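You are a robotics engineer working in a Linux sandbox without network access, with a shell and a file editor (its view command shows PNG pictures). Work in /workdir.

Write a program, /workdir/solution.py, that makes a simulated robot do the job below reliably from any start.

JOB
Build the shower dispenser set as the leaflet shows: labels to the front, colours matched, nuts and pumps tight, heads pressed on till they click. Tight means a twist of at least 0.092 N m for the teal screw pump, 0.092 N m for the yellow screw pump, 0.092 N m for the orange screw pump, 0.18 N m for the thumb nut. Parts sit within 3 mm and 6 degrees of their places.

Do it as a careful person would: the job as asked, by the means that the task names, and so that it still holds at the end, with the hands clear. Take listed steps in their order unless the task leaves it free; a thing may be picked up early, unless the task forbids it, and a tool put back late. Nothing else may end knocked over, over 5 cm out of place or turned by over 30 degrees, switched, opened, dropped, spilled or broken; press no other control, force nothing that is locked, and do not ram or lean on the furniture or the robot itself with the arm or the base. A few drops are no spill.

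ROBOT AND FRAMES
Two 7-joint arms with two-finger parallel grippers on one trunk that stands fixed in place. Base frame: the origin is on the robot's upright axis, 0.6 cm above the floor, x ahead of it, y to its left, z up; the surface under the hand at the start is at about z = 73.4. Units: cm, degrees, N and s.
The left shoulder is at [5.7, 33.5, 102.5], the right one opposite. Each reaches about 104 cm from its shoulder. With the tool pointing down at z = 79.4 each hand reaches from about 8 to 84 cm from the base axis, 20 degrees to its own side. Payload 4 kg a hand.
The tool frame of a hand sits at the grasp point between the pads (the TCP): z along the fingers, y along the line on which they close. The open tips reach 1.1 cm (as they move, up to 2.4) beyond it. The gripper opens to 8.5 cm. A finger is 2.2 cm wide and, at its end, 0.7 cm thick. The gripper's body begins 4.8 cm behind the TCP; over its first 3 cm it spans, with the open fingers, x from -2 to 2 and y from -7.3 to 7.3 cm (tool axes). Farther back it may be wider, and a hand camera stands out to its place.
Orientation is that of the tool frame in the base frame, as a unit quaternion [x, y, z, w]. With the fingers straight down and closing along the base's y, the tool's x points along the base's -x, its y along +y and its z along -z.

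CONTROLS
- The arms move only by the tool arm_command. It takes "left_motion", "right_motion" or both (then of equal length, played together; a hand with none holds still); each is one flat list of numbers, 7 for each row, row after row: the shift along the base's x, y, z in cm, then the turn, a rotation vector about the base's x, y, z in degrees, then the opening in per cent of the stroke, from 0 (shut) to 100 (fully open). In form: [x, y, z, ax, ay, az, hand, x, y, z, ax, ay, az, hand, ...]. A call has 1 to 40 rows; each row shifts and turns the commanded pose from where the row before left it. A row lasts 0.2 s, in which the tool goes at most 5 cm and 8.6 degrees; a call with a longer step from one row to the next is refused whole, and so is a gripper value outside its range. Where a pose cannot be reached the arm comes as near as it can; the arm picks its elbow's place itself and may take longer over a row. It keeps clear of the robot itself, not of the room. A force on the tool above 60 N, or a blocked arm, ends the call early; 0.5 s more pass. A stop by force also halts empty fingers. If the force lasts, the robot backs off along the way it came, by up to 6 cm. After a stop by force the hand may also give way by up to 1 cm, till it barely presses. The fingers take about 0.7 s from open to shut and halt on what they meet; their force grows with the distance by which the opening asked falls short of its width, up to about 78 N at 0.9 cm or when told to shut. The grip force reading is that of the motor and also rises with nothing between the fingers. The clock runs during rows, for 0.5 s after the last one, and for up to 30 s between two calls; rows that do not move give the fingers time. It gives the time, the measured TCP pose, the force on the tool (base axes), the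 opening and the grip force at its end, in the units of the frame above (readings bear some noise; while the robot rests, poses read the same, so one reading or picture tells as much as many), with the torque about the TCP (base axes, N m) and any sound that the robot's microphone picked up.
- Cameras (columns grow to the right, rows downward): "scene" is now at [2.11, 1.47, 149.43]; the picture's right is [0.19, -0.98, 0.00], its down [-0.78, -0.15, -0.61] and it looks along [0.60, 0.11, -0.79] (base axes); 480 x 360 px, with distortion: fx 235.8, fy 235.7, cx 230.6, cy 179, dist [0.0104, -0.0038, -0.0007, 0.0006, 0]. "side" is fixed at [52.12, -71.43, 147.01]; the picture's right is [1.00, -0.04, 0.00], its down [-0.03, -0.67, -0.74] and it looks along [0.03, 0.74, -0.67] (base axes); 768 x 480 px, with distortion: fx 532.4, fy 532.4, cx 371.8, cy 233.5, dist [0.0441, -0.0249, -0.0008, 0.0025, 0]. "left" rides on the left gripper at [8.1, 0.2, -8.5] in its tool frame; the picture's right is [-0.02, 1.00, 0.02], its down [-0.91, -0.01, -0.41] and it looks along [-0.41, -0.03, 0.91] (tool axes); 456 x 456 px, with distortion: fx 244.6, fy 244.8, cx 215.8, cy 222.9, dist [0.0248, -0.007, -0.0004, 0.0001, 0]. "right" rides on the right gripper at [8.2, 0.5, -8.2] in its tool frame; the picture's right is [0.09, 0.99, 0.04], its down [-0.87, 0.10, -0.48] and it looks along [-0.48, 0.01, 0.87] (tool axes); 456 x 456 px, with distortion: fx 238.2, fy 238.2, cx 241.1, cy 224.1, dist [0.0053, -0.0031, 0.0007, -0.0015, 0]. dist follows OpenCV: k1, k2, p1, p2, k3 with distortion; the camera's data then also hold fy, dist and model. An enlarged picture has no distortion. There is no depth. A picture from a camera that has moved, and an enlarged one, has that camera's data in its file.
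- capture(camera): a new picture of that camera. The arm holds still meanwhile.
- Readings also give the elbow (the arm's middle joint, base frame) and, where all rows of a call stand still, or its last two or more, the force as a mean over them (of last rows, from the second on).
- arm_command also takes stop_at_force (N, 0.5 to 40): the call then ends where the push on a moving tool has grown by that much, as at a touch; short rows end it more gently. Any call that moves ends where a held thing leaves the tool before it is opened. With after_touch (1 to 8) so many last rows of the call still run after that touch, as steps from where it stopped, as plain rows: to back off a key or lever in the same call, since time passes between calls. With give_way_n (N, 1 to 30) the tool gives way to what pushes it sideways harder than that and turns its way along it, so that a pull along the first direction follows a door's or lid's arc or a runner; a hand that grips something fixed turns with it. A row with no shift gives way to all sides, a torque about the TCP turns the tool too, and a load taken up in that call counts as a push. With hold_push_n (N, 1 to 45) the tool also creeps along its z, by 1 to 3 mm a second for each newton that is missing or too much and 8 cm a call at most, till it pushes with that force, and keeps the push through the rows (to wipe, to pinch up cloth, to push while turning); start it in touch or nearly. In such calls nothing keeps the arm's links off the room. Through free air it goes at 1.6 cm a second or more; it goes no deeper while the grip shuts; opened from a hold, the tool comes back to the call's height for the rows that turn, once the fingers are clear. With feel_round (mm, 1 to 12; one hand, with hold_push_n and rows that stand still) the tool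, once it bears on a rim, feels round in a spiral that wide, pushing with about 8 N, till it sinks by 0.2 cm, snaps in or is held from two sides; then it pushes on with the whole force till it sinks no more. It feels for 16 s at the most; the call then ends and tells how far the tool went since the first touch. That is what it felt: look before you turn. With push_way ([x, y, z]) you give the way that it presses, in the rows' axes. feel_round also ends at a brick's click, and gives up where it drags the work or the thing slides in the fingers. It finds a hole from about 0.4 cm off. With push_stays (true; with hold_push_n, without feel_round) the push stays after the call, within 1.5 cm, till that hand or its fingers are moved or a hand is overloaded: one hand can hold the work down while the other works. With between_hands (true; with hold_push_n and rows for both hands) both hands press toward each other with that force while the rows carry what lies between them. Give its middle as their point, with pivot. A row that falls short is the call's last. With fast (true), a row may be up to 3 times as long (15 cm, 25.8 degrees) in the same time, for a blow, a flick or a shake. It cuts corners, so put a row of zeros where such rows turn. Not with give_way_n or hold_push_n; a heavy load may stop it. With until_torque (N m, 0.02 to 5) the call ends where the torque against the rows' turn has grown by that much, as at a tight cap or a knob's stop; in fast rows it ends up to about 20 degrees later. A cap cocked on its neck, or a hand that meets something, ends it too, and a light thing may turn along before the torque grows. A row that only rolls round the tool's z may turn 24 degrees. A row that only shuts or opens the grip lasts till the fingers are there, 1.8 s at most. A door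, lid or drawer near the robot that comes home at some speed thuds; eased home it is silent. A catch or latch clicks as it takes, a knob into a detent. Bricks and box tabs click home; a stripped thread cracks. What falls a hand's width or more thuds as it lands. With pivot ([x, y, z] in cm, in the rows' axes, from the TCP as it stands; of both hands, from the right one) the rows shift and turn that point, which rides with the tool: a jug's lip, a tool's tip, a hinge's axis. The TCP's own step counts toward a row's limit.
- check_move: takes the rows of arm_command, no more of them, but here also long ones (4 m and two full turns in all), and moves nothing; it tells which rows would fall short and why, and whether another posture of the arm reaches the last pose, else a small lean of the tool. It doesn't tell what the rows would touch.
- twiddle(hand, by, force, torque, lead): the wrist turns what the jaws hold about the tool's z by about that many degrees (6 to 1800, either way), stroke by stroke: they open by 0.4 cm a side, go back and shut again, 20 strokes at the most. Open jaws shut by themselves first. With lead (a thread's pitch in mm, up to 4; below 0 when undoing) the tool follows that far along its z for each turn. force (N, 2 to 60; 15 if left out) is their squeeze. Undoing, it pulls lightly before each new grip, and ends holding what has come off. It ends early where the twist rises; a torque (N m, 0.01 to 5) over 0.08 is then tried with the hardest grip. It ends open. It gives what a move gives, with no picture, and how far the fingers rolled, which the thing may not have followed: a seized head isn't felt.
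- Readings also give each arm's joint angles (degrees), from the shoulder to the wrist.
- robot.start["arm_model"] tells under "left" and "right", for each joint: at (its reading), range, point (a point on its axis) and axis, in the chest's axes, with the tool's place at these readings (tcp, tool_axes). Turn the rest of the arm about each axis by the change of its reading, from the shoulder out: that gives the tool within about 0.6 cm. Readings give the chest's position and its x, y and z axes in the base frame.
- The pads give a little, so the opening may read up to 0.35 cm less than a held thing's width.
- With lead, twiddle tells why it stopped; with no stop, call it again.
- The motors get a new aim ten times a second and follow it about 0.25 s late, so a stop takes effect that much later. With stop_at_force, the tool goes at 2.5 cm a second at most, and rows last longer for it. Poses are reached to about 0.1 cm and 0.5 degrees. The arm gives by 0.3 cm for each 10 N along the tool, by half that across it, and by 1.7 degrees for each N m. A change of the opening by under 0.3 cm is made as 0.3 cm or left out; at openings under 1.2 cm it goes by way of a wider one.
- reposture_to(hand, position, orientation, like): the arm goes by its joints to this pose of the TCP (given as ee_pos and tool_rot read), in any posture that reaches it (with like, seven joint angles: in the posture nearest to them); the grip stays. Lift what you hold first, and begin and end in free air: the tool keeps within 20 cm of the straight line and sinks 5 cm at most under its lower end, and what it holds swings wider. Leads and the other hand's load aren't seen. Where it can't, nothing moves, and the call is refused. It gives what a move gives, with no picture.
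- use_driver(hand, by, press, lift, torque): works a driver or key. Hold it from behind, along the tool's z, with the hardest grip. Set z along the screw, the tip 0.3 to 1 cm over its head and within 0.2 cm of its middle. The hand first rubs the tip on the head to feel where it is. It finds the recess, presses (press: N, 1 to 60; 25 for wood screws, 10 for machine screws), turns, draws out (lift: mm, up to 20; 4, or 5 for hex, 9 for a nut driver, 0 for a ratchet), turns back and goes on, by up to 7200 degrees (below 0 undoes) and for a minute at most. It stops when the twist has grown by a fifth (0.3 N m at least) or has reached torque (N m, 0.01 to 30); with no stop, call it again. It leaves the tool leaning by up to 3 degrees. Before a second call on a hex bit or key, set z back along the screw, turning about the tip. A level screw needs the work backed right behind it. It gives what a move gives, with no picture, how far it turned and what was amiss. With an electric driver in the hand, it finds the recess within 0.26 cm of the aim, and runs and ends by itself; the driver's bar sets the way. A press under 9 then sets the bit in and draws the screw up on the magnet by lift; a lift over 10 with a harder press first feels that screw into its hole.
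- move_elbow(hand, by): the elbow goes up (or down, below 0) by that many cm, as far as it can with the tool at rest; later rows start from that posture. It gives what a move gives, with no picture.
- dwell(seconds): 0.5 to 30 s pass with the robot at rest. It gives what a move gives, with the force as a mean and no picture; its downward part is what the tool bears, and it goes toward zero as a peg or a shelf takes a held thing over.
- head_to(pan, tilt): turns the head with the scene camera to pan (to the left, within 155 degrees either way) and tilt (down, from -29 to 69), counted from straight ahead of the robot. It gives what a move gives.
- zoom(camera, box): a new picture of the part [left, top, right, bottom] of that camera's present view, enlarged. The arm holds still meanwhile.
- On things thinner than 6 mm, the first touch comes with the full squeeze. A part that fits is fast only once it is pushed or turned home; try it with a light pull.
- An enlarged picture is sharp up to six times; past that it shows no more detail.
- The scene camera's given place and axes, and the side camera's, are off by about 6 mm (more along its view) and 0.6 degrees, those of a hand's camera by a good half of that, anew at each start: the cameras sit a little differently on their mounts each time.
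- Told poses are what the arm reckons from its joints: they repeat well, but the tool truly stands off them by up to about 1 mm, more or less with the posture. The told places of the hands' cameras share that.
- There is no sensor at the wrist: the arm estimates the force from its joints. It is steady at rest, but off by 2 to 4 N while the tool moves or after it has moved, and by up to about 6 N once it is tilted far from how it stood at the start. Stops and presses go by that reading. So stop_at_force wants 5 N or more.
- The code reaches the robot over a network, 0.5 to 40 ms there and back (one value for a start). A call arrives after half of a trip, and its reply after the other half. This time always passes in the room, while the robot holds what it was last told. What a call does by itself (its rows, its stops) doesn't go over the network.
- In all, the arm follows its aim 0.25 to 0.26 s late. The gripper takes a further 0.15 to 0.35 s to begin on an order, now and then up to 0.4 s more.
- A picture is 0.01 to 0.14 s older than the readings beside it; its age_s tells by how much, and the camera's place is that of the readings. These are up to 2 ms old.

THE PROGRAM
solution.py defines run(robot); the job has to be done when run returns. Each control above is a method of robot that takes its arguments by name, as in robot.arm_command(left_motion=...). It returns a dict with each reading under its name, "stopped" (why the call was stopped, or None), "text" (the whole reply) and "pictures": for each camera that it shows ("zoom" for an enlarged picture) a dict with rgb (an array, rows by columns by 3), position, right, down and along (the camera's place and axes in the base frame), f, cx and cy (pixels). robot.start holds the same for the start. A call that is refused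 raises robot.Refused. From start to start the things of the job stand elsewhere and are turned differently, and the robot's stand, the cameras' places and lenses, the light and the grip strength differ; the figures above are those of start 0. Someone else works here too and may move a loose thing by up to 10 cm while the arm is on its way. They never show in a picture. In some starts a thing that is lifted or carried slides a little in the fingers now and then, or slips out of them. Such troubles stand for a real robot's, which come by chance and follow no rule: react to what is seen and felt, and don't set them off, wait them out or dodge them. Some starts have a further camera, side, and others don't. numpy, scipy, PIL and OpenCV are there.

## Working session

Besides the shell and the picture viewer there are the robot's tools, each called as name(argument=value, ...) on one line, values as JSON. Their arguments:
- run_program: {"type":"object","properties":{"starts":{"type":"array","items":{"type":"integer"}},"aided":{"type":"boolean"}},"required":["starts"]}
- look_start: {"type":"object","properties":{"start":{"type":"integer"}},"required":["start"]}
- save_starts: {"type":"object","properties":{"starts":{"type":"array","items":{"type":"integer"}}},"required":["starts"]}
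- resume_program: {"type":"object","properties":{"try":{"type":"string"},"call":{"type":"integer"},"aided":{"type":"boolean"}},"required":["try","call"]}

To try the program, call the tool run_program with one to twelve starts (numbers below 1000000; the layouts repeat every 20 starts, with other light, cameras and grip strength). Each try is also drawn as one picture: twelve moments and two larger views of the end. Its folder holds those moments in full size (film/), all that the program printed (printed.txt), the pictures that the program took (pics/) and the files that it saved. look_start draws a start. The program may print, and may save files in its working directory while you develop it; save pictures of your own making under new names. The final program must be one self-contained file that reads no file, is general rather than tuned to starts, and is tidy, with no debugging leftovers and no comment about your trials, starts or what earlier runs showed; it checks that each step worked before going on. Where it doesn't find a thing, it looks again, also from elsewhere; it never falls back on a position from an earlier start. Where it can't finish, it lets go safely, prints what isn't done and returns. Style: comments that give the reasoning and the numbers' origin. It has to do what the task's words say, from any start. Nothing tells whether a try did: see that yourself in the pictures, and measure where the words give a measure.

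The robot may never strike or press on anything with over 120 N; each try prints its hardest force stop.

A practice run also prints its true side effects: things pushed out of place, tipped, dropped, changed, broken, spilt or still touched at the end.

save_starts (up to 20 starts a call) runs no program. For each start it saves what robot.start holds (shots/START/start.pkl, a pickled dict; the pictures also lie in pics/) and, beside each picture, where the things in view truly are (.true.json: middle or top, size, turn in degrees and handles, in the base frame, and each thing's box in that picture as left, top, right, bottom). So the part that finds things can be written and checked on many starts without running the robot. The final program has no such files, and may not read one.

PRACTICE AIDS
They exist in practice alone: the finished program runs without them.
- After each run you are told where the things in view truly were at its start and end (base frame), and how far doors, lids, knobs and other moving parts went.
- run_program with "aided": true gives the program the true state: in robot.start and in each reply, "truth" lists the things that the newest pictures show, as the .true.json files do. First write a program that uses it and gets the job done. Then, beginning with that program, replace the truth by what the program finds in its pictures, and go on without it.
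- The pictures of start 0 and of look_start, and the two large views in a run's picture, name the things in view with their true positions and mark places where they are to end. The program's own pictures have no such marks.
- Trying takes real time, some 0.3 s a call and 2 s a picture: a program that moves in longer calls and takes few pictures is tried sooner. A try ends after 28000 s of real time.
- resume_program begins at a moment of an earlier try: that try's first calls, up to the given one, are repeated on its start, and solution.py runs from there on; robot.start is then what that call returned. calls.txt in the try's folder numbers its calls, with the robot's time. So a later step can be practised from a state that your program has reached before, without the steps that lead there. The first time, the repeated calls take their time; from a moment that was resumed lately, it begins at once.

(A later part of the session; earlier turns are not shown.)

```bash
cd /workdir && cat src/a_core.py src/b_arm.py
```

```text
"""Builds the shower dispenser set.

The leaflet's order is: drip dish, grid, three flasks, lock bar, two thumb nuts, three pumps, three heads.
Which colour goes where is read from the leaflet and from the strips on the stand's pockets.

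Seeing. The pictures have no depth, so each thing has a model of its edges, which is fitted to them. The
seats leave about 0.1 cm of play, and the cameras' places are only told to 0.3 to 0.6 cm. So the hand cameras
are first calibrated on their own finger pads and on the stand, which also gives the table's height and the
set's size. The head's camera then finds the loose parts.

Building. For each part the robot looks again just before it grips, sees how the part sits in the fingers and
where its seat is, feels it down, and looks from two sides whether it sits right. Nuts and pumps are turned
till their twist is measured to be enough, while the other hand keeps the stand from turning along. Heads are
pressed till their click is heard.

Setbacks. A step that fails raises a Setback. The hands are then cleared, the table is surveyed anew, and the
part is looked for from close by, however it has come to lie; it is set upright again if need be.

Units are cm, degrees, N and N m, and poses are in the base frame, unless something else is said.
"""
import contextlib
import copy
import dataclasses
import functools
import itertools

import cv2
import numpy as np
from scipy import ndimage
from scipy.spatial.distance import cdist
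from scipy.spatial.transform import Rotation

UP = np.array([0.0, 0.0, 1.0])
FINGERS_DOWN = np.diag([-1.0, 1.0, -1.0])


class Setback(Exception):
    """A step did not work out; it may be tried again."""


class Slip(Setback):
    """What the hand carried has fallen, from this place."""

    def __init__(self, message, place):
        super().__init__(message)
        self.place = place


# ---------------------------------------------------------------- geometry

def wrap(angle, period=360.0):
    return (angle + period / 2) % period - period / 2


def norm(v):
    return np.linalg.norm(v, axis=-1)


def unit(v):
    return v / np.maximum(norm(v), 1e-9)[..., None]


def bearing(v):
    """The angle of a vector about the z axis; heading() is the reverse."""
    return np.degrees(np.arctan2(v[..., 1], v[..., 0]))


def heading(angle):
    return np.array([np.cos(np.radians(angle)), np.sin(np.radians(angle)), 0.0])


def turn(vector):
    """Matrix of a rotation vector in degrees."""
    return cv2.Rodrigues(np.radians(np.asarray(vector, float)))[0]


def turn_of(matrix):
    return Rotation.from_matrix(matrix).as_rotvec(degrees=True)


def lean_of(axis):
    """The level rotation vector that takes the upright into this direction."""
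    about = np.cross(UP, axis)
    return unit(about) * np.degrees(np.arctan2(norm(about), axis[2]))


class Pose:
    """A place and a rotation, or an array of such. a @ b chains two of them; a(points) maps points."""

    def __init__(self, p=(0, 0, 0), R=None):
        self.p = np.array(p, float)
        self.R = np.eye(3) if R is None else np.array(R, float)

    def __matmul__(self, other):
        return Pose((self.R @ other.p[..., None])[..., 0] + self.p, self.R @ other.R)

    def __getitem__(self, index):
        return Pose(self.p[index], self.R[index])

    def __call__(self, points):
        return np.asarray(points, float) @ self.R.T + self.p

    def inv(self):
        return Pose(-self.R.T @ self.p, self.R.T)

    def moved(self, shift):
        return Pose(self.p + shift, self.R)

    def raised(self, by):
        return self.moved(np.multiply.outer(by, UP))

    def backed(self, by):
        return self.moved(-by * self.R[:, 2])

    def at_height(self, z):
        return self.raised(z - self.p[2])

    def turned(self, vector, about=None):
        about = self.p if about is None else about
        return Pose(about + turn(vector) @ (self.p - about), turn(vector) @ self.R)

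    @property
    def yaw(self):
        return bearing(self.R[:, 0])

    @property
    def tilt(self):
        return np.degrees(np.arccos(np.clip(self.R[..., 2, 2], -1, 1)))


def stacked(poses):
    return Pose([pose.p for pose in poses], [pose.R for pose in poses])


def step_between(a, b):
    """The shift and the turn that lead from one pose to another."""
    return np.r_[b.p - a.p, turn_of(b.R @ a.R.T)]


def angle_between(a, b, period):
    """How far two poses of a thing are turned apart, if it looks the same every `period` degrees (0: round)."""
    off = a.inv() @ b
    return max(off.tilt, abs(wrap(off.yaw, period)) if period else 0)


def upright(p, yaw=0.0):
    return Pose(p, turn(yaw * UP))


def tool_pose(p, yaw, lean=(0, 0, 0)):
    """Fingers down, the camera trailing behind the heading `yaw`, then leant over."""
    return Pose(p, turn(lean) @ turn(yaw * UP) @ FINGERS_DOWN)


def yaw_and_lean(pose):
    """The reverse of tool_pose()."""
    lean = lean_of(-pose.R[:, 2])
    return bearing(-(turn(-lean) @ pose.R)[:, 0]), lean


# ---------------------------------------------------------------- arms

STROKE = 8.5                    # the gripper's full opening
ROW_CM, ROW_DEG = 4.8, 8.3      # just under the limits of a row


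def tip_reach(width):
    """How far the finger tips stand beyond the TCP at this opening.

    Each finger rides on a 5.75 cm link; this gives the stated 1.1 cm open and 2.4 cm shut.
    """
    return np.sqrt(5.75 ** 2 - (width / 2 - 0.57) ** 2) - 3.3


class Link:
    """Passes calls to the robot and keeps its newest readings."""

    def __init__(self, robot):
        self.robot = robot
        self.now = dict(robot.start)
        self.clicks = 0     # how many the microphone has picked up

    def call(self, name, **arguments):
        try:
            reply = getattr(self.robot, name)(**arguments)
        except self.robot.Refused as refusal:
            raise Setback(f"{name} was refused: {refusal}") from None
        self.now.update(reply)
        self.clicks += "snap" in (reply.get("heard") or "")
        return reply


class Arm:
    """One arm with its gripper and camera."""

    def __init__(self, link, side):
        self.link, self.side = link, side
        self.sign = 1 if side == "left" else -1
        model = link.now["arm_model"][side]
        joints = np.array(model["point"])
        self.shoulder = joints[1] + link.now["chest position"]
        self.upper, self.lower = norm(joints[3] - joints[1]), norm(joints[5] - joints[3])
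        self.hand_length = norm(np.array(model["tcp"]) - joints[5])
        self.opening = STROKE       # as last asked for
        self.lens = link.now["pictures"][side]
        self.told_mount = self.pose.inv() @ told_pose(self.lens)        # the camera in the tool frame
        self.correction = Pose()
        self.rest = tool_pose([44, 62 * self.sign, 104], 180)      # where it hides nothing from the head's camera
        self.load = None        # the body in the fingers, in the tool frame
        self.source = None      # the pose from which it was taken
        self.balked = False     # whether a move has fallen short in its present posture

    def reading(self, name):
        return np.array(self.link.now[f"{self.side}_{name}"], float)

    @property
    def pose(self):
        return Pose(self.reading("ee_pos"), Rotation.from_quat(self.reading("tool_rot")).as_matrix())

    @property
    def width(self):
        return float(self.reading("grip_width"))

    @property
    def twist(self):
        return self.reading("moment")[2]

    @property
    def mount(self):
        return self.told_mount @ self.correction

    def correct_camera(self, change, views):
        """Shift and turn the camera in the tool frame, also in views that it has already taken."""
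        self.correction = self.told_mount.inv() @ change @ self.mount
        for view in views:
            view.pose = view.tool @ self.mount

    def wrist(self, pose):
        """The wrist joint as seen from the shoulder."""
        return pose.p - self.hand_length * pose.R[..., 2] - self.shoulder

    def slack(self, pose):
        """Centimetres by which the pose lies inside the arm's reach."""
        wrist = self.wrist(pose)
        from_other = wrist[..., :2] + [0, 2 * self.shoulder[1]]
        # A nearly straight elbow tracks badly, and so does a wrist close over the shoulder or near the other arm.
        return np.min([self.upper + self.lower - 1.0 - norm(wrist), norm(wrist[..., :2]) - 16.0, norm(wrist) - 26.0,
                       norm(from_other) - 22.0], 0)

    def drawn_in(self, pose):
        """The nearest pose at this height that is in reach: leaning less, or with the wrist nearer to 40 cm out."""
        yaw, lean = yaw_and_lean(pose)
        inward = -heading(bearing(self.wrist(pose))) * np.sign(norm(self.wrist(pose)[:2]) - 40)
        changes = sorted(itertools.product(range(40), np.arange(0, norm(lean) + 0.01, 3)),
                         key=lambda pair: 3 * pair[0] + pair[1])
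        options = (tool_pose(pose.p + by * inward, yaw, lean - less * unit(lean)) for by, less in changes)
        return next((option for option in options if self.can_reach(option, 0)), pose)

    def forearm(self, pose):
        """The forearm's direction, with the elbow on top."""
        wrist = self.wrist(pose)
        along, span = unit(wrist), norm(wrist)[..., None]
        cosine = np.clip((span ** 2 + self.lower ** 2 - self.upper ** 2) / (2 * span * self.lower), -1, 1)
        return cosine * along - np.sqrt(1 - cosine ** 2) * unit(UP - along[..., 2:] * along)

    def roll(self, pose):
        """Where the last joint would stand in its range (0 to 360).

        Its two stops meet where the camera points back along the forearm.
        """
        return bearing(-(self.forearm(pose)[..., None] * pose.R).sum(-2)) % 360

    @property
    def roll_now(self):
        return 180 - self.sign * self.reading("joint angles")[6]

    @property
    def wound_up(self):
        """Whether the posture has drifted far from the one with the elbow on top, on which all plans count."""
        angles, pose = self.reading("joint angles"), self.pose
        elbow = self.shoulder + self.wrist(pose) - self.lower * self.forearm(pose)
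        return self.balked or abs(angles[[0, 2, 4]]).max() > 100 or norm(self.reading("elbow") - elbow) > 18

    def unwind(self, height):
        """Rise to this height and, if the robot finds a way, go over the resting place with the elbow on top."""
        self.balked = False
        self.send(self.rows_through([self.drawn_in(self.pose.at_height(height))]))
        with contextlib.suppress(Setback):
            self.link.call("reposture_to", hand=self.side, position=self.rest.at_height(height).p.tolist(),
                           orientation=Rotation.from_matrix(self.rest.R).as_quat().tolist(),
                           like=[-35, 20, 0, 80, 0, 80, 35])      # neither the upper arm nor the forearm is rolled

    def can_reach(self, pose, margin=25.0):
        """Whether the pose is in reach, with the last joint `margin` degrees off its stops."""
        forearm, fingers = self.forearm(pose), pose.R[..., 2]
        ahead = (forearm * fingers).sum(-1)
        drooping = (np.cross(unit(np.cross(UP, self.wrist(pose))), forearm) * fingers).sum(-1)
        # The wrist bends by 112 degrees at most, and flips over where it is nearly straight or bent upward.
        bends = (-0.37 < ahead) & (ahead < 0.975) & (drooping > -0.2 * np.sqrt(abs(1 - ahead ** 2)))
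        return bends & (self.slack(pose) >= 0) & (abs(self.roll(pose) - 180) < 180 - margin)

    def legs(self, poses, step=ROW_CM):
        """Straight legs through the poses, cut into rows; each turns the way that the wrist's stops allow."""
        here, roll = self.pose, self.roll_now
        for there in poses:
            (yaw, lean), (end_yaw, end_lean) = yaw_and_lean(here), yaw_and_lean(there)

            def leg(spin):
                count = int(max(norm(there.p - here.p) / step, (abs(spin) + norm(end_lean - lean)) / ROW_DEG)) + 1
                return [tool_pose(here.p + t * (there.p - here.p), yaw + t * spin, lean + t * (end_lean - lean))
                        for t in np.linspace(0, 1, count + 1)]

            short = leg(wrap(end_yaw - yaw))
            rolled = wrap(np.diff(self.roll(stacked(short)))).sum()
            extra = 360 * round((self.roll(there) - roll - rolled) / 360) if abs(rolled) > 12 else 0
            yield leg(wrap(end_yaw - yaw) + extra) if extra else short
            here, roll = there, roll + rolled + extra

    def rows_through(self, poses, step=ROW_CM):
        rows = []
        for leg in self.legs(poses, step):
            # The arm follows a quarter second late: a still row keeps it from cutting the corner.
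            rows += [np.zeros(6)] + [step_between(a, b) for a, b in zip(leg, leg[1:])]
        return rows[1:]

    def send(self, rows, **options):
        """Play rows of shift and turn; returns the last reply."""
        percent = float(np.clip(100 * self.opening / STROKE, 0, 100))
        for first in range(0, len(rows), 40):
            flat = [float(x) for row in rows[first:first + 40] for x in (*row, percent)]
            reply = self.link.call("arm_command", **{f"{self.side}_motion": flat}, **options)
            # The thinnest hold, the dish's wall, reads 0.3 cm.
            if self.load is not None and (self.width < 0.08 or "left the tool" in (reply["stopped"] or "")):
                self.load = None
                raise Slip("it slipped out of the fingers", self.pose.p)
            if reply["stopped"]:
                break
        return reply

    def move(self, *poses, step=ROW_CM):
        """Go through the poses in free air; a near miss of the last one gets a second go."""
        for way in (poses, poses[-1:]):
            # The arm overshoots by up to 0.3 cm, and a picture taken at once would still show that.
            reply = self.send(self.rows_through(way, step) + [np.zeros(6)] * 2)
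            if reply["stopped"]:
                raise Setback(f"the {self.side} arm was stopped: {reply['stopped']}")
            miss = step_between(self.pose, poses[-1])
            if norm(miss[:3]) < 0.5 and norm(miss[3:]) < 2:
                return
            if norm(miss[:3]) > 4:
                break
        self.balked = True
        raise Setback(f"the {self.side} arm fell short of its aim")

    def feel_to(self, pose, step=0.3, force=7.0):
        """Go slowly to the pose, but stop at a touch. Returns whether the way was free.

        The force reading is up to 4 N off while the tool moves, so a touch has to be more than that.
        """
        step = max(step, norm(pose.p - self.pose.p) / 39)       # all in one call
        return not self.send(self.rows_through([pose], step), stop_at_force=force)["stopped"]

    def slip_to(self, pose):
        """Slip the open fingers past something. The force reading drifts, so a first stop may be a false one."""
        if not (self.feel_to(pose) or self.feel_to(pose)):
            raise Setback("a finger met something on the way down")

    def settle(self, pose, within=0.04, tries=4):
        """Nudge the tool onto the pose: the joints stick, and a move ends about 0.1 cm off."""
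        for _ in range(tries):
            miss = step_between(self.pose, pose)
            if norm(miss[:2]) < within and abs(miss[2]) < 2 * within and norm(miss[3:]) < 10 * within:
                return
            count = int(max(norm(miss[:3]) / ROW_CM, norm(miss[3:]) / ROW_DEG)) + 1
            self.send([miss * 0.8 / count] * count)

    def swivel(self, point, angle, rise=0.0):
        """Turn about the upright through a point of the tool frame, rising meanwhile. Returns the angle turned."""
        start, yaw, count = self.pose, yaw_and_lean(self.pose)[0], int(abs(angle) / ROW_DEG) + 1
        path = [start.turned(t * angle * UP, start(point)).raised(t * rise) for t in np.linspace(0, 1, count + 1)]
        if stop := self.send([step_between(a, b) for a, b in zip(path, path[1:])])["stopped"]:
            raise Setback(f"the {self.side} arm was stopped: {stop}")
        return angle / 2 + wrap(yaw_and_lean(self.pose)[0] - yaw - angle / 2)

    def grip(self, width):
        self.opening = float(np.clip(width, 0, STROKE))
        return self.send([np.zeros(6)])

    def photo(self, points=None):
        """A picture of the hand camera, enlarged so that these points fill it."""
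        size = np.array(self.lens["rgb"].shape[1::-1]) - 1.0
        low, high = np.zeros(2), size
        if points is not None:
            seen = (self.pose @ self.mount).inv()(points)
            pixels = seen[:, :2] / np.maximum(seen[:, 2:], 1.0) * self.lens["f"] + [self.lens["cx"], self.lens["cy"]]
            low, high = np.clip(pixels.min(0), 0, size), np.clip(pixels.max(0), 0, size)
        half = size / 2 * np.clip(((high - low) / size).max(), 1 / 6, 0.98)     # sharp up to six times
        picture = enlarge(self.link, self.side, np.clip((low + high) / 2, half, size - half), half)
        told = told_pose(picture)
        return View(picture, told @ self.correction, told @ self.told_mount.inv(), self.width)


# ---------------------------------------------------------------- pictures

def told_pose(picture):
    axes = np.array([picture["right"], picture["down"], picture["along"]]).T
    return Pose(picture["position"], Rotation.from_matrix(axes).as_matrix())


def enlarge(link, camera, middle, half):
    """Enlarged pictures have no distortion, so even a whole view is taken as one."""
    box = [float(x) for x in (*(middle - half), *(middle + half))]
    return link.call("zoom", camera=camera, box=box)["pictures"]["zoom"]


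class View:
    """A picture with its camera and, for a hand camera, the tool's pose and opening."""

    def __init__(self, picture, pose, tool=None, width=None):
        self.rgb, self.f = picture["rgb"], picture["f"]
        self.centre = np.array([picture["cx"], picture["cy"]])
        self.pose, self.tool, self.width = pose, tool, width
        self.screens = []       # bodies that may hide what is looked for
        self.edges = Edges(self.rgb)
        self.paints = None

    def behind(self, screens):
        view = copy.copy(self)
        view.screens = screens
        return view

    def within(self, frame):
        """The same picture with this frame as its world."""
        view = self.behind([body.at(frame.inv() @ body.pose) for body in self.screens])
        view.pose, view.tool = frame.inv() @ self.pose, frame.inv() @ self.tool
        return view

    def project(self, points):
        seen = (points - self.pose.p) @ self.pose.R
        return seen[..., :2] / np.maximum(seen[..., 2:], 0.5) * self.f + self.centre

    def on_level(self, pixels, z):
        """Where the rays through these pixels meet the height z."""
        flat = (np.asarray(pixels, float) - self.centre) / self.f
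        rays = np.concatenate([flat, np.ones_like(flat[..., :1])], -1) @ self.pose.R.T
        return self.pose.p + rays * ((z - self.pose.p[2]) / np.minimum(rays[..., 2:], -0.05))

    def shows(self, points, swell=0.05):
        """Which points lie in the picture and behind no screen."""
        pixels = self.project(points)
        shown = ((pixels > 3) & (pixels < np.array(self.rgb.shape[1::-1]) - 4)).all(-1)
        for screen in self.screens:
            shown[shown] = ~screen.hides(points[shown], self.pose.p, swell)
        return shown


def mosaic(views):
    """Join enlarged pictures taken from one place into one, fading them into each other."""
    f = min(view.f for view in views)
    corners = np.vstack([(np.array([[0, 0], view.rgb.shape[1::-1]]) - view.centre) * f / view.f for view in views])
    centre, size = -corners.min(0), tuple(np.ptp(corners, axis=0).astype(int))
    total = 0
    for view in views:
        rows, columns = (np.minimum(np.arange(n), np.arange(n)[::-1]) + 1e-4 for n in view.rgb.shape[:2])
        weighted = np.dstack([view.rgb, np.ones(view.rgb.shape[:2])]) * np.outer(rows, columns)[..., None]
        warp = np.column_stack([np.eye(2) * f / view.f, centre - view.centre * f / view.f])
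        total += cv2.warpAffine(np.float32(weighted), warp, size, borderMode=cv2.BORDER_REPLICATE)
    rgb = np.round(total[..., :3] / total[..., 3:]).astype(np.uint8)
    return View({"rgb": rgb, "f": f, "cx": centre[0], "cy": centre[1]}, views[0].pose)
```

```bash
cd /workdir && cat src/g_look.py
```

```text
# ---------------------------------------------------------------- looking about

COLOURS = ("teal", "yellow", "orange")
AREA = ((20, 105), (-55, 80))       # in x and y: all of the table ahead that an arm can come near
LONG = (DISH, GRID, BAR)            # mostly parallel lines, which other things have too: false fits score higher


def sliding(kind, pose, shift, degrees, sink=0.0):
    """The doubt about a thing at rest: it can only have slid and turned, but the bar may lie askew on its rest."""
    askew, turns = kind is BAR, bool(kind.period or upset(pose))
    return [shift, shift, max(sink, 0.3 * askew), 3 * askew, 3 * askew, degrees * turns, 0]


def oddness(kind, pose):
    """What to take off the score of a fit in this pose.

    A flat part's plain underside fits the outline of an upright one too, so it has to fit clearly better.
    A pump cannot stand on its stem.
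    """
    if kind.lies is FLIPS:
        return 0.04 * upset(pose)
    return float(kind is PUMP and upset(pose) == 2)


def plainest(kind, pose):
    """Of the poses in which the thing looks the same, the one that is nearest to one of its lies."""
    if kind in (NUT, BAR) and pose.tilt > 90:
        pose = pose @ Pose(R=turn((180, 0, 0)))
    spins = range(0, 360 if upset(pose) == 1 else 1, kind.period or 1)
    return max((pose @ upright((0, 0, 0), spin) for spin in spins), key=lambda spun: spun.R[2, 1])


class Lookout:
    """Moves the cameras about and keeps the bench up to date."""

    def __init__(self, robot):
        self.link = Link(robot)
        self.arms = [Arm(self.link, side) for side in ("left", "right")]

        def coloured(name, kind):
            return [Thing(f"{colour} {name}", kind, colour) for colour in COLOURS]

        # Big things come first: what they explain in a picture can't be mistaken for a small thing.
        things = [Thing("leaflet", LEAFLET, "white"), Thing("carton", CARTON, "purple"), *coloured("flask", FLASK),
                  Thing("rack", RACK, "wood"), *coloured("pump", PUMP), Thing("bamboo grid", GRID, "wood"),
                  Thing("drip dish", DISH, "white"), Thing("lock bar", BAR, "grey"), *coloured("head", HEAD),
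                  Thing("first thumb nut", NUT, "brass"), Thing("second thumb nut", NUT, "brass"),
                  Thing("rest", REST, "wood")]
        self.things = {thing.name: thing for thing in things}
        self.bench = Bench(self.arms, things)
        self.doubtful = set()       # things that need a close look before they are touched
        self.order = None           # the colours from left to right
        self.pad_views = {}
        self.pans = [10, -5, 25]    # of the head: the next is taken when the stand is not seen at the first

    def cruise(self, arm, pose):
        """Go to the pose by a free way; gently, with a load."""
        if arm.load is None and arm.wound_up:
            arm.unwind(self.bench.table + 37)       # it may sink by 5 cm, and the leaflet is 28 cm high
        arm.move(*self.bench.route(arm, pose), step=ROW_CM if arm.load is None else 2.0)

    def park(self, arm):
        if norm(arm.pose.p - arm.rest.p) > 2:
            self.cruise(arm, arm.rest)

    def park_both(self):
        try:
            for arm in self.arms:
                self.park(arm)
        except Setback:     # the second may be in the way of the first
            for arm in reversed(self.arms):
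                self.park(arm)

    def travel(self, arm, pose):
        """Go to the pose with the other arm out of the way."""
        self.park(self.bench.other(arm))
        self.cruise(arm, pose)

    def calibrate(self, arm):
        """Find where the hand's camera really sits, from how it sees the finger pads."""
        arm.grip(STROKE)
        # The pads are dark: they stand out best over the table, but something dark may lie behind them.
        for pose in (arm.pose, arm.rest, tool_pose((45, 40 * arm.sign, 104), 90 * arm.sign)):
            if norm(pose.p - arm.pose.p) > 1:
                self.travel(arm, pose)
            width = arm.width
            round_pad = lattice((-1.7, 1.7), (-0.7, 1.3), (-4.3, 0.5)) + [0, width / 2, tip_reach(width)]
            views = [arm.photo(arm.pose(round_pad * [1, side, 1])) for side in (-1, 1)]
            views = [view.within(view.tool) for view in views]
            pads, share = align(Body(pads_shape(width), Pose()), views, [0.8] * 6 + [0])
            if share > 0.65:
                self.pad_views[arm] = views
                return arm.correct_camera(pads.pose.inv(), views)
        raise Setback(f"the {arm.side} camera does not see its fingers")

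    def view_of(self, arm, body, points=None):
        """A picture of the hand's camera, with all that may hide the body in it."""
        view = arm.photo(points)
        view.screens = [*self.bench.bodies(body), Body(hand_shape(view.width), view.tool)]
        if arm.load is not None and body is not arm.load:
            view.screens.append(arm.load.at(view.tool @ arm.load.pose))
        return view

    def tell_colours(self, views):
        """Work out the paints of views from one camera, against the table as they show it."""
        x, y, width, depth = cv2.boundingRect(self.bench.top)
        spots = lattice(range(x, x + width), range(y, y + depth), [self.bench.table])
        spots = spots[self.bench.inside_top(spots) > -3]
        if sum(view.shows(spots).sum() for view in views) < 20:
            across = range(8, min(views[0].rgb.shape[:2]), 16)
            spots = views[0].on_level(list(itertools.product(across, across)), self.bench.table)
        table_rgb = median_colour(views, spots)
        for view in views:
            view.paints = Paints(view.rgb, table_rgb)

    def viewpoints(self, point, offsets, arms=None):
        """Pairs of an arm and a clear tool pose from which its camera sees the point, so many cm to the side."""
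        height = self.bench.table + HEADROOM + TIPS
        for offset, arm, yaw in itertools.product(offsets, arms or self.arms, range(0, 360, 20)):
            pose = tool_pose(point + (arm.mount.p[0] - offset) * heading(yaw), yaw).at_height(height)
            if arm.can_reach(pose) and self.bench.clearance([pose], STROKE)[0] > 3:
                yield arm, pose

    def go_round(self, point, offsets, side, arms=None, body=None):
        """Take a hand's camera to three viewpoints far apart, one of them near `side`; yields the arm at each.

        If a body is given, nothing else is to hide it from there.
        """
        options = list(self.viewpoints(point, offsets, arms)) or list(self.viewpoints(point, (22, 28), arms))
        if not options:
            raise Setback("neither arm can come near enough to look")
        if body is not None:
            core = body(body.shape.core)
            seen = [self.bench.in_sight(core, pose(arm.mount.p), body).mean() for arm, pose in options]
            options = [option for option, share in zip(options, seen) if share >= 0.8 * max(seen)]
        arm = max(self.arms, key=lambda arm: sum(other is arm for other, _ in options))
        poses = [pose for other, pose in options if other is arm]
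        eyes = np.array([pose(arm.mount.p) for pose in poses])
        chosen = [np.argmin(norm(eyes - side))]
        for _ in range(2):
            chosen.append(np.argmax(np.min([norm(eyes - eyes[k]) for k in chosen], 0)))
        for k in sorted(chosen, key=lambda k: arm.roll(poses[k]), reverse=bool(arm.roll_now > 180)):
            self.travel(arm, poses[k])
            if arm.opening < STROKE:
                arm.grip(STROKE)
            yield arm

    def overview(self):
        """The whole table from the head, put together from six enlarged pictures."""
        self.park_both()
        self.link.call("head_to", pan=self.pans[0], tilt=52)
        size = np.array(self.link.robot.start["pictures"]["scene"]["rgb"].shape[1::-1]) - 1.0
        pictures = [enlarge(self.link, "scene", size * (x, y), 0.17 * size)
                    for y in (0.335, 0.665) for x in (0.171, 0.5, 0.829)]
        view = mosaic([View(picture, told_pose(picture)) for picture in pictures])
        mostly_bare = lattice(range(45, 80, 2), range(-25, 50, 2), [self.bench.table])
        view.paints = Paints(view.rgb, median_colour([view], mostly_bare))
        return view

    def locate(self, thing, body, span, views, doubt, area=AREA, perch=0.0):
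        """Fits of the body, with their scores, at the few places where it is likeliest to be.

        The overview has many more false places than the close views have; in it, more are tried while none fits well.
        """
        feet = functools.partial(self.bench.feet, area, perch, but=thing.body)
        (few, most), fits = (15, 45) if len(views) == 1 else (5, 5), []
        for pose in likeliest(level_guesses(body, span, thing.paint, views, feet), most, thing.kind.period):
            fits.append(rated(body.at(pose), views, doubt, thing.paint))
            if len(fits) >= few and best_of(fits)[1] > 0.5:
                break
        return fits

    def locate_lying(self, thing, views, fallen, area=AREA):
        """The same for a loose thing, either as it is laid out or in all the ways in which it may have fallen."""
        kind, fits = thing.kind, []
        size = 1.0 if kind is CARTON else self.bench.stand.size
        for lie in ((0, 0, 0),) * (kind is not PUMP or not fallen) + kind.lies * fallen:
            body = Body(kind.shape, Pose(R=turn(lie)), size)
            doubt = sliding(kind, body.pose, 1.3, 12, 0.2 * (len(views) > 1))
            fits += self.locate(thing, body, 360 if upset(body.pose) == 1 else kind.period, views, doubt,
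                                area, None if fallen and kind is not CARTON else size * kind.perch)
        return [(body, score - oddness(kind, body.pose)) for body, score in fits]

    def measure_stand(self):
        """Fit the stand from close by with both hands' cameras, and those to it. Returns the views.

        That also gives the table's height and the size of the whole set.
        """
        stand = self.bench.stand
        by_arm = {arm: [self.view_of(arm, stand, stand.around(1.5)) for offsets in ((17, 12), (2, 6))
                        for _ in self.go_round(stand.pose.p, offsets, stand([0, -20, 30]), [arm])]
                  for arm in self.arms if any(self.viewpoints(stand.pose.p, [6], [arm]))}
        views = sum(by_arm.values(), [])
        # The head's camera is 0.6 cm and 0.6 degrees off, and the table's height up to 1 cm.
        stand, share = align(stand, views, [1.8, 1.8, 1.3, 0, 0, 4, 0.06]) if views else (stand, 0)
        if share < 0.3:
            raise Setback("the stand is not where the head's camera saw it")
        self.bench.stand, corrections = adjust_cameras(stand, [(self.pad_views[arm], by_arm[arm]) for arm in by_arm])
        self.bench.table = self.bench.stand.pose.p[2]
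        for arm, correction in zip(by_arm, corrections):
            arm.correct_camera(correction, self.pad_views[arm] + by_arm[arm])
        return views

    def refit_stand(self, views):
        stand, share = align(self.bench.stand, views, [1.8, 1.8, 0, 0, 0, 10, 0])
        if share < 0.3:
            raise Setback("the stand has moved")
        self.bench.stand = stand

    def survey(self):
        """Find the stand and every loose thing, or see that they are still where they were."""
        bench, leaflet, view = self.bench, self.things["leaflet"], self.overview()
        first = self.order is None
        if first:
            # The leaflet's board rises at 59 degrees and faces the robot, give or take 60 degrees.
            # It has to be known before the hands go near: nothing else stands as high as they travel.
            board = Body(LEAFLET.shape, upright(bench.table * UP, -150) @ Pose(R=turn((59, 0, 0))), 1.07)
            leaflet.body, _ = best_of(self.locate(leaflet, board, 120, [view], [3, 3, 0, 0, 0, 8, 0.09]))
            bench.stand = Body(STAND.shape, Pose(bench.table * UP), 1.02)
        doubt = [1.5, 1.5, 0, 0, 0, 8, 0.08]
        stand, score = rated(bench.stand, [view], doubt, "black")
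        if first or score < 0.35:
            elsewhere = self.locate(Thing("stand", STAND, "black"), bench.stand, 360, [view], doubt)
            stand, score = best_of([(stand, score), *elsewhere])
        if score < 0.2 or leaflet.body is None:
            self.pans.append(self.pans.pop(0))
            raise Setback("the stand or the leaflet is not in sight")
        if first:
            bench.stand = stand
            close_views = self.measure_stand()
        else:
            bench.stand = bench.stand.at(stand.pose)
            self.refit_stand([self.view_of(arm, bench.stand, bench.stand.around(1.5))
                              for arm in self.go_round(stand.pose.p, (17, 10, 2), np.zeros(3))])
        # The stand is now known well enough to correct the place of the head's camera by it.
        seen, _ = align(bench.stand, [view], [2.5, 2.5, 1.5, 0, 0, 2, 0])
        view.pose = bench.stand.pose @ seen.pose.inv() @ view.pose
        leaflet.body, _ = align(leaflet.body.put_on(bench.table), [view], [3, 3, 0, 0, 0, 3, 0.04])
        self.take_stock(view, [thing for thing in bench.things if thing.kind not in (LEAFLET, REST)], first)
        if first:
            if bar := self.things["lock bar"].body:
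                rest = Body(REST.shape, upright(bar.pose.p, bar.pose.yaw).at_height(bench.table))
                rest, _ = rated(rest, [view.behind(bench.bodies())], [1, 1, 0, 0, 0, 32, 0.07], "wood")
                self.things["rest"].body = rest
            laid_out = [body for body in bench.bodies(self.things["carton"].body) if body is not leaflet.body]
            bench.top = cv2.convexHull(np.vstack([body.corners[:, :2] for body in laid_out]).astype(np.float32))
            self.read_order(view.behind(bench.bodies(leaflet.body)), close_views)

    def take_stock(self, view, things, first):
        """Keep the things that the view shows where they were, and search it for the others."""
        contested = {}      # fits that stand only if the search finds no better one
        for thing in things:
            if thing.body is not None:
                body, score = rated(thing.body, [view.behind(self.bench.bodies(thing.body))],
                                    sliding(thing.kind, thing.body.pose, 0.7, 4), thing.paint)
                if thing in self.doubtful and thing.kind in LONG and 0.4 < score < 0.6:
                    contested[thing] = [(body, score)]
                thing.body = body if score > 0.4 and thing not in contested else None
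        for thing in things:
            if thing.body is None:
                views, least = [view.behind(self.bench.bodies())], 0.2 if thing in self.doubtful else 0.3
                body, score = best_of(contested.get(thing, []) + self.locate_lying(thing, views, False))
                if not first or score < 0.5 or thing.kind is CARTON:
                    self.doubtful.add(thing)
                    body, score = best_of([(body, score + 0.05), *self.locate_lying(thing, views, True)])
                thing.body = body if score > least else None

    def read_order(self, overview, stand_views):
        """The colours' order, from the leaflet's view from above, its fourth step, and the pockets' strips."""
        stand = self.bench.stand
        self.tell_colours(stand_views)
        # Where the board shows each flask in those two drawings, and where each pocket has its strip.
        printed = [[(6.15 + 3.35 * k, 5.8, 0), (13.2 + 1.47 * k, 21.9 - 0.3 * k, 0)] for k in range(3)]
        strips = [stand(lattice(x + np.linspace(-2, 2, 9), [ROW_Y - 2.65], [2.9])) for x in (-PITCH, 0, PITCH)]

        def evidence(k, colour):
            return (painted(overview, colour, self.things["leaflet"].body(printed[k])).sum()
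                    + max(painted(view.behind([stand]), colour, strips[k]).mean() for view in stand_views))

        self.order = max(itertools.permutations(COLOURS), key=lambda order: sum(map(evidence, range(3), order)))

    def refit_neighbours(self, part, views, place):
        """See exactly where the things near a place are: the fingers may have to pass close by them."""
        for thing in self.bench.things:
            if thing is not part and thing.body is not None and thing.body.distance(place[None])[0] < 8:
                own = [view.behind([screen for screen in view.screens if screen is not thing.body]) for view in views]
                body, score = rated(thing.body, own, sliding(thing.kind, thing.body.pose, 0.8, 3), thing.paint)
                if score > 0.2:
                    thing.body.pose = body.pose

    def recognise(self, part, views, region, seat):
        """The part's body as it lies in these views of a region, in any way and on any thing, and its score."""
        bench, kind = self.bench, part.kind
        area, seated = list(zip(region.min(0)[:2], region.max(0)[:2])), Body(kind.shape, seat, bench.stand.size)
        fits = self.locate_lying(part, views, True, area)
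        if kind.perch:
            fits += self.locate_lying(part, views, False, area)
        # In case it doesn't lie flat, it is also tried in any turn, where its paint is.
        axes = [*(np.arange(low, high, 0.5) for low, high in area), bench.table + np.arange(0.5, 16, 0.5)]
        cells = np.stack(np.meshgrid(*axes), -1)
        free = bench.room(cells.reshape(-1, 3), part.body).reshape(cells.shape[:3]) > 0.6
        middles = painted_spots(part.paint, views, cells, free)
        if fits and all(norm(best_of(fits)[0].middle - middle) > 1 for middle in middles):
            middles.append(best_of(fits)[0].middle)
        loose = [rated(seated.at(pose), views, [1, 1, 1, 15, 15, 15, 0], part.paint) for middle in middles
                 for pose in likeliest(tumbled_guesses(seated, kind.lies, part.paint, views, middle), 5, kind.period)]
        loose += [rated(body, views, [0.3, 0.3, 0.5, 20, 20, 20, 0], part.paint)      # it may lean on something
                  for body, _ in (best_of(fits), best_of(loose)) if body is not None]
        if loose and kind in (DISH, GRID, FLASK, BAR):      # these have much the same outline either way up: try both
            body, height = best_of(fits + loose)[0], max(high[2] for _, high in kind.shape.boxes)
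            for _ in range(4):
                body = shaken(body.at(body.pose @ Pose(body.size * height * UP, turn((0, 180, 0)))), views)
                loose.append(scored(body, views, part.paint))
        # A free fit always finds a few more edges than one that has to lie flat.
        fits += [(body, score - 0.06 - oddness(kind, body.pose)) for body, score in loose]
        if all(low < at < high for at, (low, high) in zip(seat.p, area)):
            fits.append(rated(seated, views, [0.4, 0.4, 1, 6, 6, 6, 0], part.paint))

        def rests(body):
            """Whether it lies on something, rather than in it or in the air."""
            edges = body.shape.samples
            gaps = np.minimum(bench.room(body(edges[:, :3]), part.body), body(edges[:, :3])[:, 2] - bench.table)
            # The models of the rack and of the seats have no holes.
            sunk = gaps.min() < -0.5 and kind is not PUMP and norm(body.pose.p - seat.p) > 2
            return not sunk and (gaps - abs(edges[:, 9])).min() < 0.5 + kind.perch

        return best_of(fit for fit in fits if rests(fit[0]))

    def inspect(self, part, region, seat):
        """Look at a region from three sides. Returns the part's body there, or None, and its score."""
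        place = np.r_[region.mean(0)[:2], self.bench.table]
        if not any(self.viewpoints(place, [22])):
            return None, 0.0
        views = [self.view_of(arm, part.body, region)
                 for arm in self.go_round(place, (16, 11, 6), np.zeros(3), body=part.body)]
        self.tell_colours(views)
        self.refit_neighbours(part, views, region.mean(0))
        body, score = self.recognise(part, views, region, seat)
        if score <= 0.2:
            return None, 0.0
        return body.at(plainest(part.kind, body.pose)).put_on(max(body.foot, self.bench.table)), score

    def find(self, part, last_seen, seat):
        """Make sure how the part lies: look where it is believed to be, where it was last, then all over the table.

        A hand's camera takes in a square of 26 cm at a time; what it finds there is confirmed in enlarged pictures.
        """
        x, y, width, depth = cv2.boundingRect(self.bench.top)
        spots = lattice(range(x + 6, x + width + 6, 22), range(y, y + depth + 11, 22), [self.bench.table])
        last_seen, sightings = np.r_[last_seen[:2], self.bench.table], []
        for spot in (None, last_seen, *spots[np.argsort(norm(spots - last_seen))]):
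            if spot is not None:
                part.body, _ = self.inspect(part, spot + lattice((-13, 13), (-13, 13), [0]), seat)
            if part.body is not None:
                sightings.append(self.inspect(part, part.body.around(3), seat))
            part.body, (body, score) = None, best_of(sightings)
            # A weak fit counts only once the rest of the table has shown nothing better.
            if score > (0.45 if part.kind in LONG else 0.33):
                break
        if score < 0.28:
            raise Setback("it is nowhere to be seen")
        part.body = body
        self.doubtful.discard(part)

    def faces_shown(self, flask, eye, shows):
        """For the front of a flask and the faces on from it: points on a label's upper half, points just above it,
        and how well they show.
        """
        for k in range(4):
            face = flask.at(flask.pose @ upright((0, 0, 0), 90 * k))
            on, above = (face(lattice(np.linspace(-1.1, 1.1, 5), [-2.21], heights))
                         for heights in (np.linspace(5.6, 7.2, 5), (7.9, 8.2)))
            facing = face.pose.R[:, 1] @ unit(on.mean(0) - eye)
            on, above = on[shows(on)], above[shows(above)]
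            # The gloss hides the colour at flat angles.
            yield on, above, facing * (facing > 0.22 and len(on) >= 10 and len(above) >= 3)

    def label_votes(self, part, view):
        """For each face of a flask: above 0 if the view shows the white label on it, below 0 if the flask's colour."""
        self.tell_colours([view])

        def paleness(on, above):
            there, own = (view.paints.tint(view.project(points)) for points in (on, above))
            # A bare face has over 0.8 of the tint that it has higher up, a label under 0.6.
            return np.clip((0.7 * own - there) @ own / 0.015, -1, 1)

        return np.array([facing and facing * paleness(on, above)
                         for on, above, facing in self.faces_shown(part.body, view.pose.p, view.shows)])

    def read_label(self, part):
        """Look round a flask till its label's face is known, and make that its front. Returns whether that worked."""
        votes, options = np.zeros(4), list(self.viewpoints(part.body.pose.p, (12, 19, 26)))

        def gain(option):
            """How well a viewpoint shows the faces that are still in question; a near one is a little better."""
            arm, pose = option
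            eye = pose(arm.mount.p)
            faces = self.faces_shown(part.body, eye, lambda points: self.bench.in_sight(points, eye, part.body))
            shown = np.minimum([facing for _, _, facing in faces], 0.4)
            return shown @ (votes > -0.15) * (1 - norm(pose.p - arm.pose.p) / 600)

        for _ in range(4):
            if not options or gain(best := max(options, key=gain)) == 0:
                break
            options.remove(best)
            arm, pose = best
            self.travel(arm, pose)
            arm.grip(STROKE)
            votes += self.label_votes(part, self.look(arm, part, 1.5, 10))
            # Either the label is seen, or three bare faces are.
            if votes.max() > 0.15 or (np.sort(votes)[2] < -0.15 and votes.max() >= 0):
                part.body = part.body.at(part.body.pose @ upright((0, 0, 0), 90 * votes.argmax()))
                return True
        return False

    def look(self, arm, part, shift, degrees, sink=0.0):
        """See that the part is about where it was, and where exactly."""
        region = part.body.around(shift)
        if part.kind is PUMP and not upset(part.body.pose):
            region[:, 2] = np.maximum(region[:, 2], part.body.pose.p[2])      # its tube is out of sight
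        view = self.view_of(arm, part.body, region)
        body, share = align(part.body, [view], sliding(part.kind, part.body.pose, shift, degrees, sink))
        part.body = body if share > 0.38 else None
        if part.body is None:
            raise Setback("it is no longer where it was")
        return view
```

```bash
cd /workdir && ls runs | tail -12; for d in $(ls runs | grep '^054'); do ./hl $d 900; done
```

```text
050_start239
050_start240
050_start248
050_start250
050_start251
050_start252
051_start237
051_start239
051_start252
052_start239
053_start239
054_start239
plan teal head right cost 0.2 w 2.2 lean 0  to [56.07  7.37 87.45] yaw 87 tilt 0
BEAR teal head right twist w 2.2 0.76:5<-0,1,0.7|68> 0.74:8<-0,0,0.7|68> ~0.62:8<-0,0,0.6|68> 0.61:11<-0,0,0.6|68> ~0.63:9<1,0,0.6|68> 0.61:14<-0,0,0.6|68> ~0.58:14<-0,0,0.5|68> 0.58:14<-0,0,0.5|68> ~0.57:14<-0,0,0.5|68> 0.57:14<-0,0,0.5|68> ~0.56:14<-0,0,0.5|68> 0.55:17<-0,1,0.5|68> ~0.45:16<-0,1,0.4|68> 0.45:16<-0,1,0.4|68> ~0.42:14<-0,0,0.4|69> 0.41:18<-0,0,0.4|69> ~0.39:17<-0,0,0.3|69> =0.39:-0<-0,1,0.4|69>
prod right lean 0 aside 0 reach 64
BEAR teal head right tips <-0,0,0.4> 0.36:6(5)<-0,0,0.4> 0.35:10(6)<-0,0,0.4> 0.34:15(4)<-0,0,0.4> 0.33:19(2)<-0,0,0.3> 0.32:24(3)<-0,0,0.3> 0.30:29(5)<-0,0,0.3> -0.14:26(3)<-0,0,-0.1> -0.09:3(2)<-0,0,-0.1> True
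check teal head True [ 0.01 -0.03 -0.06] yaw 0 tilt 1
plan yellow head right cost 0.7 w 2.2 lean 0  to [56.29 13.85 87.45] yaw 87 tilt 0
BEAR yellow head right dwell w 2.2 0.81:5<-0,0,0.7|-133> 0.78:8<1,0,0.7|-133> ~0.78:8<1,0,0.7|-133> 0.77:11<-0,1,0.7|-133> ~0.76:11<-0,1,0.7|-133> 0.74:11<-0,0,0.7|-133> ~0.73:11<-0,0,0.7|-133> 0.72:13<-0,0,0.7|-133> ~0.72:13<-0,0,0.7|-133> 0.64:13<-0,0,0.6|-133> ~0.64:13<-0,0,0.6|-133> 0.63:15<1,0,0.6|-133> ~0.62:15<1,0,0.5|-133> 0.52:19<1,0,0.5|-133> ~0.52:18<1,0,0.5|-133> 0.52:18<-0,0,0.4|-133> ~0.51:18<-0,0,0.4|-133> =0.54:1<-0,1,0.5|-133>
prod left lean 0 aside 0 reach 54
BEAR yellow head left tips <-0,0,0.5> 0.43:7(3)<-0,0,0.5> 0.41:14(3)<-0,0,0.5> 0.40:20(5)<-0,1,0.4> 0.37:24(5)<1,0,0.4> 0.28:28(5)<-0,0,0.3> -0.13:28(3)<-0,0,-0.1> -0.09:3(4)<-0,0,-0.1> True
check yellow head True [-0.03 -0.01 -0.04] yaw -0 tilt 0
plan orange head left cost 0.2 w 2.2 lean 0  to [56.71 20.4  87.45] yaw 87 tilt 0
BEAR orange head left rock w 2.23 0.80:6<1,0,0.7|48> 0.77:10<1,0,0.7|48> ~0.65:9<-0,0,0.6|48> 0.63:13<1,0,0.6|48> ~0.60:11<1,0,0.6|48> 0.60:11<-0,0,0.6|48> ~0.60:12<-0,0,0.5|48> 0.60:12<-0,0,0.5|48> ~0.60:13<-0,0,0.5|48> 0.60:12<1,0,0.5|48> ~0.59:11<1,0,0.5|48> 0.59:16<1,0,0.5|48> ~0.52:14<1,0,0.4|48> 0.50:20<1,0,0.4|48> ~0.43:17<-0,0,0.4|49> 0.43:17<1,0,0.4|49> ~0.40:18<-0,0,0.3|49> =0.42:3<-0,0,0.4|49>
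prod left lean 0 aside 0 reach 53
BEAR orange head left tips <-0,0,0.4> 0.34:8(4)<-0,0,0.4> 0.33:14(2)<-0,0,0.4> 0.31:20(3)<1,0,0.3> 0.31:25(4)<1,0,0.3> 0.29:31(2)<1,0,0.3> -0.12:30(2)<1,0,-0.1> -0.06:2(6)<1,0,-0.1> True
check orange head True [-0.02  0.02 -0.07] yaw 0 tilt 0
```

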